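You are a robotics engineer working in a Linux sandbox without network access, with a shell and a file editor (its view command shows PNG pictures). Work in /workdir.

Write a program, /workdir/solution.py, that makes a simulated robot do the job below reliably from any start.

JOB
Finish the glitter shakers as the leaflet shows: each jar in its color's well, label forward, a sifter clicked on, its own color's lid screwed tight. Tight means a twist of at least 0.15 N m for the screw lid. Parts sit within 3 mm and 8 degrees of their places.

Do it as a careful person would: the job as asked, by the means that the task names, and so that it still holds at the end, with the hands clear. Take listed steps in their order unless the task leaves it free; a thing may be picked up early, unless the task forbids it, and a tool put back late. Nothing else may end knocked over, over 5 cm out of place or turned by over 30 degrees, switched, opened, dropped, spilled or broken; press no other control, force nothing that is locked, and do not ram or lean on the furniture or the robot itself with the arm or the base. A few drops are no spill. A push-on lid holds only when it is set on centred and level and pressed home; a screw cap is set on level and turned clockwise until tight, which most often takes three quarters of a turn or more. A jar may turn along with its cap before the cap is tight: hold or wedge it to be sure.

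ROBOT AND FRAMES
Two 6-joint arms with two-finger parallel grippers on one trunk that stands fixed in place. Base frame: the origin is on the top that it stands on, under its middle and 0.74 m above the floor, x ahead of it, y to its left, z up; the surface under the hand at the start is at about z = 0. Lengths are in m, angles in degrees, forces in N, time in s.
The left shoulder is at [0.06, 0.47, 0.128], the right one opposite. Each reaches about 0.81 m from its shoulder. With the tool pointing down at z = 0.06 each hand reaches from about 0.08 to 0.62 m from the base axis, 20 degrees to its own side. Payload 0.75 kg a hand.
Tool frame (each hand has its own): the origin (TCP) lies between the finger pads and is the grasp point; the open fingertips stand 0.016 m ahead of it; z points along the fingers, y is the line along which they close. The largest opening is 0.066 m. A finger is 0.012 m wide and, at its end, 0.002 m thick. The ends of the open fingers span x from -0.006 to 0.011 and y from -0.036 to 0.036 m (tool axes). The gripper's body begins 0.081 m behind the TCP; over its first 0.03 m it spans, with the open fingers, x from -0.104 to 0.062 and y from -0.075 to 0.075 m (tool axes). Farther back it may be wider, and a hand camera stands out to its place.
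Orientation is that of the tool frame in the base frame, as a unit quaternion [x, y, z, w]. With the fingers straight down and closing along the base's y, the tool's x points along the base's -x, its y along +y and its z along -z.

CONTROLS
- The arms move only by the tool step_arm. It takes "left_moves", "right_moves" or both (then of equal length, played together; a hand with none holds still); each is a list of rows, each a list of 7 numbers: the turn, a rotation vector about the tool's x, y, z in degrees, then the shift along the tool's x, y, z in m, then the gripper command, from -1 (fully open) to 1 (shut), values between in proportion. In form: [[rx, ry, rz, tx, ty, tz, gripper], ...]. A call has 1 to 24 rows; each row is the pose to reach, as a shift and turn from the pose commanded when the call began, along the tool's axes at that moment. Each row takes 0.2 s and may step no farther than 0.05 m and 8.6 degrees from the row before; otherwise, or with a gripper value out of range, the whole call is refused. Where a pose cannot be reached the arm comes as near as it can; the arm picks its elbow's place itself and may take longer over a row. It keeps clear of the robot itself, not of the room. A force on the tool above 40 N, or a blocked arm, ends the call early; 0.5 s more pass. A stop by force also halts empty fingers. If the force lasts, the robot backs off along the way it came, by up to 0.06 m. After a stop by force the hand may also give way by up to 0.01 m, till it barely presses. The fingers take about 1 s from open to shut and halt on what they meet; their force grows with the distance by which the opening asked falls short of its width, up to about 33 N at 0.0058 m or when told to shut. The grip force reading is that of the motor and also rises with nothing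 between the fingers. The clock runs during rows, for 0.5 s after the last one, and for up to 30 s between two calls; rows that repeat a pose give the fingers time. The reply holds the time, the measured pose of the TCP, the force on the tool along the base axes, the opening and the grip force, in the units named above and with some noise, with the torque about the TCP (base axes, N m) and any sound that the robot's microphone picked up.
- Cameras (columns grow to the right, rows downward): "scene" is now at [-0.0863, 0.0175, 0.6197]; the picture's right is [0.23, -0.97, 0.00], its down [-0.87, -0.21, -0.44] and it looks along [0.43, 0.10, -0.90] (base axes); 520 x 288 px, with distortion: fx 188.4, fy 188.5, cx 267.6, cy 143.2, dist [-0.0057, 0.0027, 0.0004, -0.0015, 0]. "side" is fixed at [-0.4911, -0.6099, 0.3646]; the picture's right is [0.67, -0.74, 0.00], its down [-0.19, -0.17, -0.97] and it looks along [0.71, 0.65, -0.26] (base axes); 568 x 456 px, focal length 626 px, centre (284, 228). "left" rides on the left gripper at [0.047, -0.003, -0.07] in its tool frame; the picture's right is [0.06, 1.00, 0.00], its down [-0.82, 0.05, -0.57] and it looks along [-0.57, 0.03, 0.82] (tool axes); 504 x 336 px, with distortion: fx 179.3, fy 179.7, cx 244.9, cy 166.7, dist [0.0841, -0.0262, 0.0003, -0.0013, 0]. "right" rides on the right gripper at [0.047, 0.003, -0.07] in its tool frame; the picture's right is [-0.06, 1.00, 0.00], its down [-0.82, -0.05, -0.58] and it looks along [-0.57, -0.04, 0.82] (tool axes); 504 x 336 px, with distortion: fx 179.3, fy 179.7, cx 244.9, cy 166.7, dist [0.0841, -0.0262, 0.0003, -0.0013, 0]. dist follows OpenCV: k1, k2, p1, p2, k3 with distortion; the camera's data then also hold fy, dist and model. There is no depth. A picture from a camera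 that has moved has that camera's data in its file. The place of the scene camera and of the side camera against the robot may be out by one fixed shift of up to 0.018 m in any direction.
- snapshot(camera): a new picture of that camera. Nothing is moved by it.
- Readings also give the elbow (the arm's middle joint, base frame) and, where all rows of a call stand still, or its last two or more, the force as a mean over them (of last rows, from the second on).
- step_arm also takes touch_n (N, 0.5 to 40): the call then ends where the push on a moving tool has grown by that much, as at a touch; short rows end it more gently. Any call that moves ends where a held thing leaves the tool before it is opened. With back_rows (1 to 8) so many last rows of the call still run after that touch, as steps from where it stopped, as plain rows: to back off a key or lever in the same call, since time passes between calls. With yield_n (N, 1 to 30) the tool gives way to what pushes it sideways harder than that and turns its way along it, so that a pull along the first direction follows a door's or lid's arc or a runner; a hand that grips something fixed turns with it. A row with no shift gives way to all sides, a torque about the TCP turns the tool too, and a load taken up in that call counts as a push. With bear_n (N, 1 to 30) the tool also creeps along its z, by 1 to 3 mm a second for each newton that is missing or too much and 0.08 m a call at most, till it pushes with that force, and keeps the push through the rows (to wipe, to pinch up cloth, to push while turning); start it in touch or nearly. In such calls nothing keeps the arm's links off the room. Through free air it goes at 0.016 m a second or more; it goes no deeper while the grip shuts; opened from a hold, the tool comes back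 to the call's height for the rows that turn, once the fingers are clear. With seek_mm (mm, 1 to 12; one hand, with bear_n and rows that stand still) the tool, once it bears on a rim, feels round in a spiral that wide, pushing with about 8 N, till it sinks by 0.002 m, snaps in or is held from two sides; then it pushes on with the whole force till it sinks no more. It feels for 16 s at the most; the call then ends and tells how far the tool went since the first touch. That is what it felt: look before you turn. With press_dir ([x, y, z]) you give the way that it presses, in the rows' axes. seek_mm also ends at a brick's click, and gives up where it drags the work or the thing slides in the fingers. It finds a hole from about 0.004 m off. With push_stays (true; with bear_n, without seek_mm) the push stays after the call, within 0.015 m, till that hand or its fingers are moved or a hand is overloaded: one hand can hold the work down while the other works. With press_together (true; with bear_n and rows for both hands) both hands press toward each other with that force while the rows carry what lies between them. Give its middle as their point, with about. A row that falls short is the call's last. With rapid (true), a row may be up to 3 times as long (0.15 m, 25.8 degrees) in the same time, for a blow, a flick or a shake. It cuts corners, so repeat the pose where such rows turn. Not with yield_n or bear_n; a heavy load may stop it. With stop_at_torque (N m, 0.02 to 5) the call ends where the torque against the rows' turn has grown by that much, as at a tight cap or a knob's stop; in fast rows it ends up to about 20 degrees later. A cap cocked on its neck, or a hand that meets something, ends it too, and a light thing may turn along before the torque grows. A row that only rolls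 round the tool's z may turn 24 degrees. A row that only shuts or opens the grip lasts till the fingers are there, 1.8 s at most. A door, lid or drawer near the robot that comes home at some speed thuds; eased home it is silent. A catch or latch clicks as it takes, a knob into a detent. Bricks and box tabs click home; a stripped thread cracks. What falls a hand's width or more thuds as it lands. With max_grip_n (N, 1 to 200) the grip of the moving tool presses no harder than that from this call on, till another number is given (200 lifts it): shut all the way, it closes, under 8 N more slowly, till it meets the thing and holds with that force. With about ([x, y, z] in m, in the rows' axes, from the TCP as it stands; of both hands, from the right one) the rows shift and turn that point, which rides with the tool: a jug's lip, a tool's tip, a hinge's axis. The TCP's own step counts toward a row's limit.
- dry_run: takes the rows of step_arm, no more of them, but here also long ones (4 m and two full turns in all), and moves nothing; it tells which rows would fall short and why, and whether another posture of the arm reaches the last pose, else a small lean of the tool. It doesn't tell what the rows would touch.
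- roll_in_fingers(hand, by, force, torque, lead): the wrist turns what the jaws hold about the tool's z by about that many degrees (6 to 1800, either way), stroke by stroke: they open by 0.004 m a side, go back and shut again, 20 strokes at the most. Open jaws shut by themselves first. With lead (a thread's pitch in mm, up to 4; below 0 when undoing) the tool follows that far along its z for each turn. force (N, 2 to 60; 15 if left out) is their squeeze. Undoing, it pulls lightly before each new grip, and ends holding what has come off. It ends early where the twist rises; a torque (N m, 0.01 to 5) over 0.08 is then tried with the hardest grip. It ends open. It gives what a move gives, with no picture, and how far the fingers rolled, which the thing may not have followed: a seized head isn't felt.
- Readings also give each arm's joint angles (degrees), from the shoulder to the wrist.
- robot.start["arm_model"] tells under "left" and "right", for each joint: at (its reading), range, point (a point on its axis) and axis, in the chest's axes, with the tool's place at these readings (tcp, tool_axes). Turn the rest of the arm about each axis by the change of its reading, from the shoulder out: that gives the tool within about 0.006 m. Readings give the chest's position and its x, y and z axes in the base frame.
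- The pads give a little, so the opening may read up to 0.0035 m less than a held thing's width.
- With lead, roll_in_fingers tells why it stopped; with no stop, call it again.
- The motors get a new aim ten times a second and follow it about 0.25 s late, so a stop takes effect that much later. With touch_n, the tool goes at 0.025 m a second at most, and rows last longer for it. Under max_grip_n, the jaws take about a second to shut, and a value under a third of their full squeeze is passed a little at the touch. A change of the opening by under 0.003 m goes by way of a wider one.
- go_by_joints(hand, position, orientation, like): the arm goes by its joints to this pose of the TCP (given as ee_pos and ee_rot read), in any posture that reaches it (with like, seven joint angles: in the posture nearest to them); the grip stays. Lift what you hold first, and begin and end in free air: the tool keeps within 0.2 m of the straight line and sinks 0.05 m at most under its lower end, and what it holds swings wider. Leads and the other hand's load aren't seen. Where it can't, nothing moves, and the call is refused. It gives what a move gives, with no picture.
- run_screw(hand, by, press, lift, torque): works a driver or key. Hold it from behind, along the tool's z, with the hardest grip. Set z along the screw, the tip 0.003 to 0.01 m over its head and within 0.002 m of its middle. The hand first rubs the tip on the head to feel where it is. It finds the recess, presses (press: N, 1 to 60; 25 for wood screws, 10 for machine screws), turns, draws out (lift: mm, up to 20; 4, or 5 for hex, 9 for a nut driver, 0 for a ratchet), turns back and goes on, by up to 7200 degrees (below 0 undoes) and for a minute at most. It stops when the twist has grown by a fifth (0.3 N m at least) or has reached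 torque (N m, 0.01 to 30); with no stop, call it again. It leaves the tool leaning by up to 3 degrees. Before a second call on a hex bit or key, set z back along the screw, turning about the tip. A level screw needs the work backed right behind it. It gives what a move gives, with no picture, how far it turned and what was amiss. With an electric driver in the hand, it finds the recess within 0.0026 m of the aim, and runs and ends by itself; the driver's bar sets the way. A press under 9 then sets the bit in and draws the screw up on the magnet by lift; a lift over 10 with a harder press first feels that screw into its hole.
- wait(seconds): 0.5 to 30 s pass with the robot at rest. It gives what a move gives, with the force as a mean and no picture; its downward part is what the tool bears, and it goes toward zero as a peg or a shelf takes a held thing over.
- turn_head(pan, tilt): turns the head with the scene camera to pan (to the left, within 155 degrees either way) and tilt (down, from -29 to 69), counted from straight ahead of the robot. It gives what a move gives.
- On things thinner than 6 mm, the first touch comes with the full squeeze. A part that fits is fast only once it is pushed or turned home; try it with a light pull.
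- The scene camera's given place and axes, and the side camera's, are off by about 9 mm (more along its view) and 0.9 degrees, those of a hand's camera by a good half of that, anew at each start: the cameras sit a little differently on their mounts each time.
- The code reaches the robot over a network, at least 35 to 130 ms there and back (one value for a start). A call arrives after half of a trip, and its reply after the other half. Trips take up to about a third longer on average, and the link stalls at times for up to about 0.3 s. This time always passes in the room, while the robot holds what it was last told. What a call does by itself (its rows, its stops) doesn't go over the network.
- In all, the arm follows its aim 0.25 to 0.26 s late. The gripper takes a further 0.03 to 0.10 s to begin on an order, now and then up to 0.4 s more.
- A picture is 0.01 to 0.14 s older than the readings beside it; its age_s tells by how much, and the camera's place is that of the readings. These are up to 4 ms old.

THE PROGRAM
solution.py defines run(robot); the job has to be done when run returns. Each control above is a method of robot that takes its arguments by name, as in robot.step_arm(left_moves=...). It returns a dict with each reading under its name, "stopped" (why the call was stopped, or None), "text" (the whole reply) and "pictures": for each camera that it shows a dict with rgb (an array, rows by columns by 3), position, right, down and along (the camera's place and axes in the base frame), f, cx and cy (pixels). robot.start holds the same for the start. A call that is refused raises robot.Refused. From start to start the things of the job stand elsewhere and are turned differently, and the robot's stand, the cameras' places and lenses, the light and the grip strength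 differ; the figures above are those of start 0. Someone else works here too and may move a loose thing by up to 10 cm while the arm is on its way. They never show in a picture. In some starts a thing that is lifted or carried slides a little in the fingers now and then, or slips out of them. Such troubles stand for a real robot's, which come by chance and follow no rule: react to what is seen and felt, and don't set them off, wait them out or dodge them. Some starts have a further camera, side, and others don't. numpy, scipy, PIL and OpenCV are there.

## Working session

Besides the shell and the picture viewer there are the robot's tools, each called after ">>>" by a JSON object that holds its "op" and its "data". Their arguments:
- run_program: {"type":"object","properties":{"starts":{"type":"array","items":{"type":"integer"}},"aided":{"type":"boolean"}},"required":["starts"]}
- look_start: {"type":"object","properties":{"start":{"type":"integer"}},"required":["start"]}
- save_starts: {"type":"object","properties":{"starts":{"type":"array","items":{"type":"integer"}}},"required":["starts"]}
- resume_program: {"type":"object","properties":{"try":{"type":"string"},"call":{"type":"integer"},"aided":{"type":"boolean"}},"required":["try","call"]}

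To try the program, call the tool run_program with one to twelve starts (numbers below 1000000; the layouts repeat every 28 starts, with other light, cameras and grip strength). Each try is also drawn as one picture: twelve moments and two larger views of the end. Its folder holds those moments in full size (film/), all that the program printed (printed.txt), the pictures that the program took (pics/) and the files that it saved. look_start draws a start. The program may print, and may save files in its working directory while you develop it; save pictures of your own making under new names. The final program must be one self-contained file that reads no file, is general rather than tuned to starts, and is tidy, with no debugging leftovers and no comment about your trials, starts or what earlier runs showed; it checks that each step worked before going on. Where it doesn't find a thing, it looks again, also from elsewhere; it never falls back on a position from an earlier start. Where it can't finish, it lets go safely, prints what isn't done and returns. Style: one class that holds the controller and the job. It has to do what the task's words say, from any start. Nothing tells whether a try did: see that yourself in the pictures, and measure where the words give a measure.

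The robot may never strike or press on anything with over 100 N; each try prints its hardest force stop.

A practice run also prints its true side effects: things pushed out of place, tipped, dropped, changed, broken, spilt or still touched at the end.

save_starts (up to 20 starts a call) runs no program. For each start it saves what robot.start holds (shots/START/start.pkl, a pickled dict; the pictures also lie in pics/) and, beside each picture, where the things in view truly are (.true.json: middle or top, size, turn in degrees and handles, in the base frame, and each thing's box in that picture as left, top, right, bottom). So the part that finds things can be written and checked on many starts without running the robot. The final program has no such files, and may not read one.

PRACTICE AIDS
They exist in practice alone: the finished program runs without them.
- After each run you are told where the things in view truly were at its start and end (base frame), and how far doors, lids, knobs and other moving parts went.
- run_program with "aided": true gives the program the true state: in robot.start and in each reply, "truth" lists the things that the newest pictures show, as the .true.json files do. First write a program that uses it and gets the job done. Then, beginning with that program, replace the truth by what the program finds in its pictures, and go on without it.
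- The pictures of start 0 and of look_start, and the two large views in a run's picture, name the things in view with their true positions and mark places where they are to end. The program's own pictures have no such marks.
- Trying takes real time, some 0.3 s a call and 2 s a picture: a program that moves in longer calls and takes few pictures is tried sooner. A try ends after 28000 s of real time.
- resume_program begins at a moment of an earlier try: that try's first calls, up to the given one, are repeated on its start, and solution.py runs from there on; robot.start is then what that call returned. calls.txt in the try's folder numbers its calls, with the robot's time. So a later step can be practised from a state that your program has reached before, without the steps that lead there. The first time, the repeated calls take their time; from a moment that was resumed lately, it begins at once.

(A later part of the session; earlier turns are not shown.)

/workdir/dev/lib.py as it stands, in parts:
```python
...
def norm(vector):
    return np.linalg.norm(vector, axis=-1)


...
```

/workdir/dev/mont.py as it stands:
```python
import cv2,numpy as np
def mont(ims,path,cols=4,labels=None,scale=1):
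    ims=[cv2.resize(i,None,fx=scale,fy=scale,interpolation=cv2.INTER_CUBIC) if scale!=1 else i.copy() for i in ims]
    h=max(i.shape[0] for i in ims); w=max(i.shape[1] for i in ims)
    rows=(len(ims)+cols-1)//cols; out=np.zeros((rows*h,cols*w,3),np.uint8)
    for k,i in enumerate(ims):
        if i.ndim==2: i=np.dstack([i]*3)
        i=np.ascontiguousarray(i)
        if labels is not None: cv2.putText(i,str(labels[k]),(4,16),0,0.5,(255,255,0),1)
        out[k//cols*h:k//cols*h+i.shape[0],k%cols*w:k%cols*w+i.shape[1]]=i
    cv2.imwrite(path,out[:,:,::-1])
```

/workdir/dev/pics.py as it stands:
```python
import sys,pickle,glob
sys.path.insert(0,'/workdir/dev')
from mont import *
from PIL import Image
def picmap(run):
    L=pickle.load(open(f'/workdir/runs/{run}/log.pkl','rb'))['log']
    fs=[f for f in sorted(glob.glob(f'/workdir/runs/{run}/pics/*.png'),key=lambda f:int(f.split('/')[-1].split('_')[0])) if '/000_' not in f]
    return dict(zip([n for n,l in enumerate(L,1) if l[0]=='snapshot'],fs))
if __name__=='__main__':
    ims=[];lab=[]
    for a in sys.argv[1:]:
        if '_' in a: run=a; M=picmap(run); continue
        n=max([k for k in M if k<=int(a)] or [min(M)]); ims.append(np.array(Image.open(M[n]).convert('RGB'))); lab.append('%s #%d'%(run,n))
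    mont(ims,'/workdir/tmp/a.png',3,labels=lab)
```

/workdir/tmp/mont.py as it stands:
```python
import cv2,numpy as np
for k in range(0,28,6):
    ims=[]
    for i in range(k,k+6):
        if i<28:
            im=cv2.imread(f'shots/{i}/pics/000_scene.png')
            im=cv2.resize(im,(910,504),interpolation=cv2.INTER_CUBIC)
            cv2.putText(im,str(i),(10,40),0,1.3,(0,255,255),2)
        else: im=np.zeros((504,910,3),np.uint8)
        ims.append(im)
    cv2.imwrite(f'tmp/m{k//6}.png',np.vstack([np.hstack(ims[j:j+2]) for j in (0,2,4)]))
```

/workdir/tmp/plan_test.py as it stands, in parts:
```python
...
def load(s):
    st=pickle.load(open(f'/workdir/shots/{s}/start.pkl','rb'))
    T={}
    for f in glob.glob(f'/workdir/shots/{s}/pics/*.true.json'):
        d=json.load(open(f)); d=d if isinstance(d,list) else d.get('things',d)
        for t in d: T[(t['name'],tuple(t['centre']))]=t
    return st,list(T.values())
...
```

```bash
cd /workdir && cat > dev/slides.py <<'E'
"""True pose of held parts against the tool, through aided runs."""
import sys,glob,pickle,numpy as np
from scipy.spatial.transform import Rotation
for run in [r for a in sys.argv[1:] for r in sorted(glob.glob(f'/workdir/runs/{a}*'))]:
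    try: L=pickle.load(open(run+'/log.pkl','rb'))['log']
    except Exception: continue
    seg={'left':[],'right':[]}; carries=0
    for n,(name,k,r) in enumerate(L,1):
        if isinstance(r,str) or 'left_ee_pos' not in r: continue
        for h in seg:
            p=np.array(r[h+'_ee_pos']); A=Rotation.from_quat(r[h+'_ee_rot']).as_matrix()
            T=sorted([t for t in r.get('truth') or [] if t['name'] in('sifter','screw lid','glitter jar') and abs(t['size'][0]-r[h+'_finger_gap'])<.004 and np.linalg.norm(t['centre']-p)<.03],key=lambda t:np.linalg.norm(t['centre']-p))
            slip=r.get('stopped') and 'left the tool' in r['stopped'] and h+' hand' in r['stopped']
            if slip: print(run[-12:],'SLIP #%d'%n,name,'tcp',np.round(p,3),'prev',seg[h][-1:] and seg[h][-1][0],[(t['name'],t['centre'],t['tilt']) for t in L[min(n+1,len(L)-1)][2].get('truth',[]) if 'tilt' in t and np.linalg.norm((t['centre']-p)[:2])<.12 and t['size'][0]<.05])
            if r[h+'_grip_force']>12 and T: seg[h].append((n,T[0]['name'][:6],np.round((T[0]['centre']-p)@A*1e3).astype(int).tolist(),T[0]['tilt'],round(np.degrees(np.arccos(-A[2,2])))))
            elif seg[h]:
                s=seg[h]; seg[h]=[]; carries+=1; d=np.array([x[2] for x in s[:4]]); tl=np.array([x[3] for x in s[:3]])
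                if np.ptp(d,axis=0).max()>3 or np.ptp(tl)>2: print(run[-12:],s[0][1],[(x[0],*x[2:]) for x in s[:5]])
    print(run[-12:],'carries',carries)
E
python3 dev/slides.py 007 008 010 | cut -c1-300; grep -v "lower\|shut\|DELIV\|roll" runs/010_start57/out.txt | cut -c1-190 | head -64
```

```text
s/007_start0 carries 0
s/007_start1 SLIP #94 step_arm tcp [0.377 0.207 0.196] prev 92 [('glitter jar', [0.419, 0.289, 0.044], 0)]
s/007_start1 carries 3
/007_start17 SLIP #71 step_arm tcp [ 0.276 -0.03   0.138] prev 69 [('glitter jar', [0.309, 0.06, 0.054], 0), ('glitter jar', [0.225, -0.028, 0.028], 90)]
/007_start17 carries 2
/007_start19 glitte [(38, [4, 1, 11], 0, 2), (39, [4, 2, 11], 0, 1), (41, [2, 5, 11], 0, 2), (43, [3, 5, 11], 0, 2), (45, [2, 5, 11], 1, 2)]
/007_start19 glitte [(60, [5, -3, 11], 0, 2), (61, [6, -4, 12], 0, 1), (63, [6, 3, 12], 0, 2), (64, [0, 6, 12], 0, 2), (66, [-1, 6, 12], 1, 2)]
/007_start19 carries 2
#57 94s survey [True, True] cad(250,52) tra(267,-284) tra(261,287) lea(521,3) jarpi(317,151) jargr(260,334) jarpu(421,290) sif(280,-219) lidgr(344,-262) sif(291,-329) jarwh(121,280) sif(67,-
#57 94s LABEL jarwh [-1.43 -0.4   0.    0.24]
#61 118s   locate jarwh True 0.84 [ 0.13 -0.05 -0.68] z -0.8
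#61 118s   label [-1.43 -0.4  -0.45  0.6 ]
#61 118s LABEL jargr [-0.71 -0.88  0.    0.  ]
#63 120s   locate jargr True 0.93 [ 0.45 -1.36 -0.53] z 4.4
#63 120s   label [-0.71 -0.88  0.45 -0.44]
#63 120s LABEL jarpu [ 0.    0.06 -1.04 -1.76]
#65 124s   locate jarpu True 0.95 [-1.08  0.88  0.85] z 0.5
#65 124s   label [-0.39  0.51 -1.04 -1.76]
#65 124s TAKE jargr left for 2 gap 58 h 54.0 pitch 0 [260.07 332.97   4.41]
#68 130s   locate jargr True 0.79 [-0.37  1.77 -1.01] z 3.4
#78 142s   load  foot [ 0.66  0.27 -0.43] pinch [-1.24  0.05 -0.41] turn [-0.24  2.02  0.08]
#78 142s   locate cad True 0.92 [ 0.84  0.74 -0.04] z 0.1
#89 152s TAKE jarpi left for 0 gap 58 h 54.0 pitch 0 [316.28 150.87  -0.07]
#92 156s   locate jarpi True 0.62 [ 2.05  1.4  -0.38] z -0.5
#101 166s   load  foot [ 1.52 -0.12 -0.68] pinch [ 1.76 -0.11 -0.67] turn [ 0.01 -0.25  0.17]
#101 166s   locate cad True 0.94 [-0.23  0.51  0.08] z 0.2
#112 177s TAKE jarwh left for 1 gap 58 h 54.0 pitch 0 [120.79 280.07  -0.71]
#115 182s   locate jarwh True 0.83 [-0.04  0.83 -0.71] z -1.4
   #125 stopped: stopped in row 9 (left hand): the held thing left the tool; the commanded pose is now the measured one
Trying again, as the jar slipped out of the fingers.
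#125 194s TROUBLE the jar slipped out of the fingers
#126 196s   forget jarwh
#138 212s   locate cad True 0.97 [-0.37 -0.98 -0.08] z 0.1
#138 212s   locate tra True 0.86 [-0.28  3.37 -0.03] z -0.0
#138 212s   locate tra True 1.00 [ 0.49  0.33 -0.01] z -0.1
#138 212s   stock 4 jarpu(422,292) sif(279,-219) lidgr(344,-262) sif(291,-330) sif(67,-70) lidpi(248,-78) sif(100,-185) lidpu(147,-64) lidwh(-0,-206) jarwh(224,127)
#138 212s LABEL jarwh [-0.37  0.35 -0.45  0.  ]
#141 223s   locate jarwh True 0.80 [0.57 0.11 0.12] z -0.0
#141 223s   label [-0.37  0.72 -0.45  0.  ]
#141 223s TAKE jarwh left for 1 gap 58 h 54.0 pitch 0 [224.17 127.2   -0.02]
#144 228s   locate jarwh True 0.85 [0.18 0.52 0.6 ] z 0.6
#157 245s   load  foot [ 0.88 -0.67  1.66] pinch [-1.77 -0.27  1.74] turn [ 0.42  2.79 -0.2 ]
#157 245s   locate cad True 0.90 [ 0.11  0.83 -0.  ] z 0.1
#168 256s TAKE jarpu left for 3 gap 58 h 54.0 pitch 0 [421.89 291.45  -1.28]
#172 263s   locate jarpu True 0.76 [-1.78 -0.55  0.54] z -0.7
#184 284s   load  foot [ 0.23 -0.18  2.46] pinch [-2.76 -0.03  2.54] turn [0.16 3.23 0.01]
#184 284s   locate cad True 0.81 [ 1.07 -0.03 -0.08] z 0.0
#193 292s TAKE sif left for 2 gap 54 h 2.5 pitch 0 [ 67.25 -70.24  -0.44]
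#196 299s   locate sif True 0.97 [ 1.4   0.94 -2.9 ] z -3.3
#209 312s   load  foot [-1.43 -0.4   2.59] pinch [-0.78 -0.41  2.9 ] turn [ -0.09 -16.35  -0.01]
#209 312s   locate jargr True 0.72 [ 1.09  0.08 -4.23] z 5.8
#223 324s   load  foot [ 0.09 -0.06  0.37] pinch [ 0.09 -0.06  0.37] turn [-0.01 -0.04 -0.  ]
#223 324s   locate jargr True 0.79 [ 0.83  2.31 -0.95] z 4.9
#236 335s   load  foot [-0.53  0.1  -0.49] pinch [-0.25  0.11 -0.37] turn [ 0.01 -3.01  0.01]
#236 335s   locate jargr False 0.57 [0. 0. 0.] z 4.9
Trying again, as the green jar isn't where it was.
#236 335s TROUBLE the green jar isn't where it was
#246 352s   locate cad True 0.80 [ 0.   -4.38 -0.03] z -0.0
#246 352s   locate tra True 0.91 [ 0.44 -2.35  0.  ] z -0.0
#246 352s   locate tra True 1.00 [0.01 0.12 0.  ] z -0.1
#246 352s   stock 4 sif(279,-220) lidgr(343,-263) sif(290,-330) lidpi(247,-77) sif(100,-184) lidpu(146,-64) lidwh(-1,-206)
#246 352s STAND sif [ 60. 150.   0.]
#249 362s   load  foot [-0.5  -0.55  3.41] pinch [-0.48 -0.55  3.41] turn [-0.05 -0.16 -0.01]
#254 367s TAKE sif left for 2 gap 54 h 2.5 pitch 0 [ 60. 150.   0.]
#257 374s   locate sif True 0.94 [ 1.1  -1.55 -3.39] z -3.4
#272 387s STAND sif [ 60. 150.   0.]
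#274 388s   load  foot [-0.59 -0.27  1.33] pinch [ 0.39 -0.27  1.62] turn [ -0.03 -16.21  -0.02]
#279 393s TAKE sif left for 2 gap 54 h 2.5 pitch 0 [ 60. 150.   0.]
#282 396s   locate sif True 0.97 [ 0.83 -1.22 -1.85] z -1.8
#294 407s   load  foot [-0.39 -0.34  0.89] pinch [-0.38 -0.34  0.89] turn [-0.02 -0.25 -0.  ]
#294 407s   locate jargr False 0.47 [0. 0. 0.] z 10.0
Trying again, as the green jar isn't where it was./workdir/dev/slides.py:15: RuntimeWarning: invalid value encountered in arccos
  if r[h+'_grip_force']>12 and T: seg[h].append((n,T[0]['name'][:6],np.round((T[0]['centre']-p)@A*1e3).astype(int).tolist(),T[0]['tilt'],round(np.degrees(np.arccos(-A[2,2])))))
Traceback (most recent call last):
  File "/workdir/dev/slides.py", line 15, in <module>
    if r[h+'_grip_force']>12 and T: seg[h].append((n,T[0]['name'][:6],np.round((T[0]['centre']-p)@A*1e3).astype(int).tolist(),T[0]['tilt'],round(np.degrees(np.arccos(-A[2,2])))))
                                                                                                                                           ~~~~~^^^^^^^^^^^^^^^^^^^^^^^^^^^^^^^^
ValueError: cannot convert float NaN to integer
```

```bash
cd /workdir && sed -i 's/np.arccos(-A\[2,2\])/np.arccos(min(-A[2,2],1))/; s/if np.ptp(d,axis=0).max()>3 or np.ptp(tl)>2/if np.ptp(d[:,2])>1 or np.ptp(tl)>2/' dev/slides.py; python3 dev/slides.py 008 010 | cut -c1-200 | head -40; python3 dev/pics.py 010_start57 129 131 134 136 138 141 144 157 209
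```

```text
s/008_start1 glitte [(38, [0, 0, 9], 0, 0), (39, [1, 1, 9], 0, 0), (41, [0, 1, 13], 1, 0), (43, [-1, 2, 12], 1, 0), (44, [0, 1, 12], 1, 0)]
s/008_start1 glitte [(88, [2, 1, 12], 0, 0), (89, [2, 2, 11], 1, 1), (91, [1, 1, 10], 1, 1), (93, [1, 1, 10], 1, 1), (94, [1, 1, 9], 1, 1)]
s/008_start1 glitte [(113, [2, 1, 9], 0, 1), (114, [2, 2, 10], 0, 1), (116, [1, 3, 9], 0, 1), (117, [1, 1, 7], 0, 1), (119, [0, 0, 7], 0, 1)]
s/008_start1 sifter [(163, [4, 2, 9], 0, 1), (164, [4, 2, 9], 0, 1), (166, [5, 2, 10], 0, 1), (168, [4, 2, 11], 0, 1), (169, [5, 2, 11], 0, 1)]
s/008_start1 sifter [(198, [3, 1, 7], 0, 0), (199, [3, 1, 6], 0, 1), (201, [4, 2, 10], 1, 0), (203, [4, 2, 9], 0, 1), (204, [4, 2, 9], 1, 1)]
s/008_start1 screw  [(398, [0, 0, 2], 0, 0), (399, [1, 1, 2], 1, 1), (401, [1, 1, 4], 1, 1), (403, [0, 2, 4], 0, 1), (404, [0, 1, 4], 0, 0)]
s/008_start1 screw  [(434, [6, 4, 13], 0, 3), (435, [6, 4, 14], 1, 4), (437, [6, 2, 13], 3, 2), (438, [7, 2, 13], 3, 2)]
s/008_start1 screw  [(453, [-1, 1, 2], 0, 1), (454, [0, 1, 3], 1, 1), (456, [-1, 2, 3], 0, 1), (458, [0, 2, 4], 0, 1), (459, [0, 1, 4], 0, 0)]
s/008_start1 carries 10
/008_start19 glitte [(81, [8, 3, 11], 0, 2), (82, [7, 3, 10], 0, 1), (84, [1, 5, 9], 0, 2), (85, [-1, -2, 10], 0, 2), (87, [-1, -2, 9], 0, 2)]
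/008_start19 sifter [(255, [0, 1, 13], 0, 3), (256, [0, 0, 14], 2, 3), (258, [-1, -2, 14], 22, 4), (260, [-2, -2, 14], 22, 4), (261, [-2, -2, 14], 22, 4)]
/008_start19 carries 9
s/008_start6 glitte [(95, [4, -4, 11], 0, 3), (96, [4, -4, 11], 0, 2), (98, [2, -8, 10], 0, 3), (99, [-3, -10, 9], 1, 2), (100, [-3, -11, 9], 1, 2)]
s/008_start6 glitte [(114, [6, 11, 12], 0, 2), (115, [5, 11, 13], 1, 2), (117, [10, 4, 17], 1, 2), (118, [10, -3, 12], 6, 5), (120, [12, -3, 7], 8, 6)]
s/008_start6 glitte [(165, [3, -11, 8], 0, 6), (166, [3, -10, 8], 1, 7), (168, [11, -7, 8], 4, 9), (169, [14, -1, 7], 5, 7), (171, [14, -2, 6], 5, 7)]
s/008_start6 sifter [(232, [-2, -6, 12], 0, 2), (233, [-2, -5, 12], 0, 3), (235, [1, -8, 14], 0, 2), (237, [0, -7, 13], 0, 3), (238, [0, -7, 14], 0, 3)]
s/008_start6 sifter [(318, [6, 1, 12], 0, 3), (319, [6, 1, 13], 0, 2), (321, [8, -6, 14], 1, 2), (323, [9, -5, 13], 1, 2), (324, [8, -6, 13], 0, 3)]
s/008_start6 screw  [(354, [7, -8, 8], 0, 3), (355, [8, -7, 9], 0, 3), (357, [8, -8, 10], 0, 3), (358, [9, -8, 9], 0, 3)]
s/008_start6 screw  [(422, [2, -3, 8], 0, 3), (423, [2, -3, 10], 0, 2), (425, [4, -5, 10], 0, 2), (426, [6, -7, 11], 0, 3), (428, [6, -7, 10], 1, 2)]
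s/008_start6 carries 17
/010_start57 glitte [(75, [4, 1, 10], 0, 0), (76, [4, 1, 10], 0, 0), (77, [4, 1, 8], 0, 1), (79, [5, 2, 8], 2, 2), (80, [4, 1, 9], 2, 2)]
/010_start57 SLIP #125 step_arm tcp [0.265 0.07  0.188] prev 124 [('glitter jar', [0.357, 0.053, 0.054], 0), ('glitter jar', [0.223, 0.126, 0.044], 0), ('glitter jar', [0.214, 0.05, 0.054], 0)]
/010_start57 glitte [(179, [2, -1, 9], 0, 0), (180, [2, -1, 11], 0, 0), (181, [0, 0, 9], 1, 0), (182, [4, 2, 8], 1, 1), (183, [4, -1, 10], 1, 1)]
/010_start57 sifter [(206, [5, 2, 7], 0, 1), (207, [5, 2, 7], 0, 1), (208, [6, 2, 9], 0, 0), (210, [6, 3, 9], 16, 16), (211, [6, 2, 8], 16, 16)]
/010_start57 sifter [(443, [6, 2, 9], 0, 1), (444, [6, 2, 9], 0, 1), (445, [6, 1, 12], 1, 1), (447, [6, 1, 12], 0, 1), (448, [6, 1, 12], 0, 1)]
/010_start57 sifter [(462, [4, 1, 9], 0, 0), (463, [5, 2, 8], 0, 1), (464, [6, 3, 10], 1, 0), (466, [6, 2, 10], 16, 16), (467, [6, 2, 9], 17, 16)]
/010_start57 sifter [(510, [5, 2, 12], 0, 1), (511, [4, 2, 12], 0, 2), (512, [5, 2, 11], 1, 2), (514, [5, 1, 10], 14, 14), (515, [5, 1, 10], 14, 14)]
/010_start57 sifter [(563, [7, 1, 7], 0, 1), (564, [7, 2, 7], 0, 1), (565, [8, 1, 10], 1, 1), (567, [8, 2, 9], 2, 1), (568, [8, 2, 10], 2, 1)]
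/010_start57 SLIP #628 step_arm tcp [ 0.063 -0.172  0.299] prev 627 [('screw lid', [-0.001, -0.205, 0.011], 0), ('sifter', [0.078, -0.214, 0.005], 0)]
/010_start57 sifter [(649, [2, 3, 12], 0, 2), (650, [2, 4, 12], 0, 2), (651, [4, 4, 16], 0, 2), (653, [4, 4, 16], 11, 12), (654, [3, 4, 16], 7, 12)]
/010_start57 sifter [(665, [5, 3, 11], 0, 2), (666, [5, 3, 11], 0, 2), (667, [3, 1, 10], 0, 2), (669, [3, 1, 13], 18, 20), (670, [3, 1, 12], 19, 21)]
/010_start57 screw  [(855, [4, 1, 3], 0, 1), (856, [5, 1, 3], 0, 1), (857, [5, 2, 5], 0, 1), (859, [6, 1, 4], 17, 16), (860, [6, 1, 5], 16, 16)]
/010_start57 screw  [(916, [4, 1, 5], 0, 1), (917, [3, 2, 5], 0, 1), (918, [6, 2, 6], 0, 0), (920, [6, 1, 7], 18, 17), (921, [6, 1, 6], 18, 17)]
/010_start57 screw  [(981, [3, 0, 4], 0, 1), (982, [3, 2, 4], 0, 1), (983, [4, 2, 6], 1, 1), (985, [5, 2, 6], 15, 15), (986, [4, 2, 6], 16, 15)]
/010_start57 screw  [(1041, [2, 0, 9], 0, 1), (1042, [3, 0, 9], 0, 1), (1043, [4, 3, 7], 0, 0), (1045, [5, 2, 6], 16, 16), (1046, [4, 2, 7], 15, 15)]
/010_start57 screw  [(1130, [1, 1, 6], 0, 1), (1131, [2, 2, 7], 0, 1), (1132, [3, 2, 7], 1, 0), (1134, [4, 1, 8], 15, 15), (1135, [4, 1, 7], 15, 14)]
/010_start57 screw  [(1316, [2, 1, 6], 0, 0), (1317, [1, 1, 7], 0, 0), (1318, [2, 1, 7], 0, 1), (1320, [4, 1, 8], 16, 15), (1321, [4, 2, 7], 16, 16)]
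/010_start57 carries 40
/010_start61 sifter [(265, [3, 4, 10], 0, 2), (266, [3, 3, 10], 0, 2), (267, [1, 1, 8], 0, 2), (269, [0, 1, 9], 1, 3), (270, [1, 1, 8], 1, 3)]
/010_start61 screw  [(286, [0, 4, 7], 0, 2), (287, [-1, 4, 8], 0, 2), (288, [0, 5, 6], 1, 1), (290, [0, 4, 6], 9, 11), (291, [0, 4, 6], 9, 11)]
```

```bash
cd /workdir && ls && wc -l parts/*.py && ls runs | tail -20
```

```text
dev
parts
pics
runs
shots
solution.py
start0
tmp
   86 parts/p0_head.py
  244 parts/p1_geom.py
  254 parts/p2_vision.py
  113 parts/p3_find.py
  361 parts/p4_core.py
  177 parts/p5_survey.py
  172 parts/p6_plan.py
  109 parts/p7_look.py
  166 parts/p8_steps.py
  118 parts/p9_job.py
 1800 total
007_start17
007_start19
008_start1
008_start19
008_start6
009_start28
009_start30
009_start31
009_start32
009_start33
009_start35
009_start37
009_start39
009_start44
009_start48
009_start52
009_start55
010_start57
010_start61
010_start75
```

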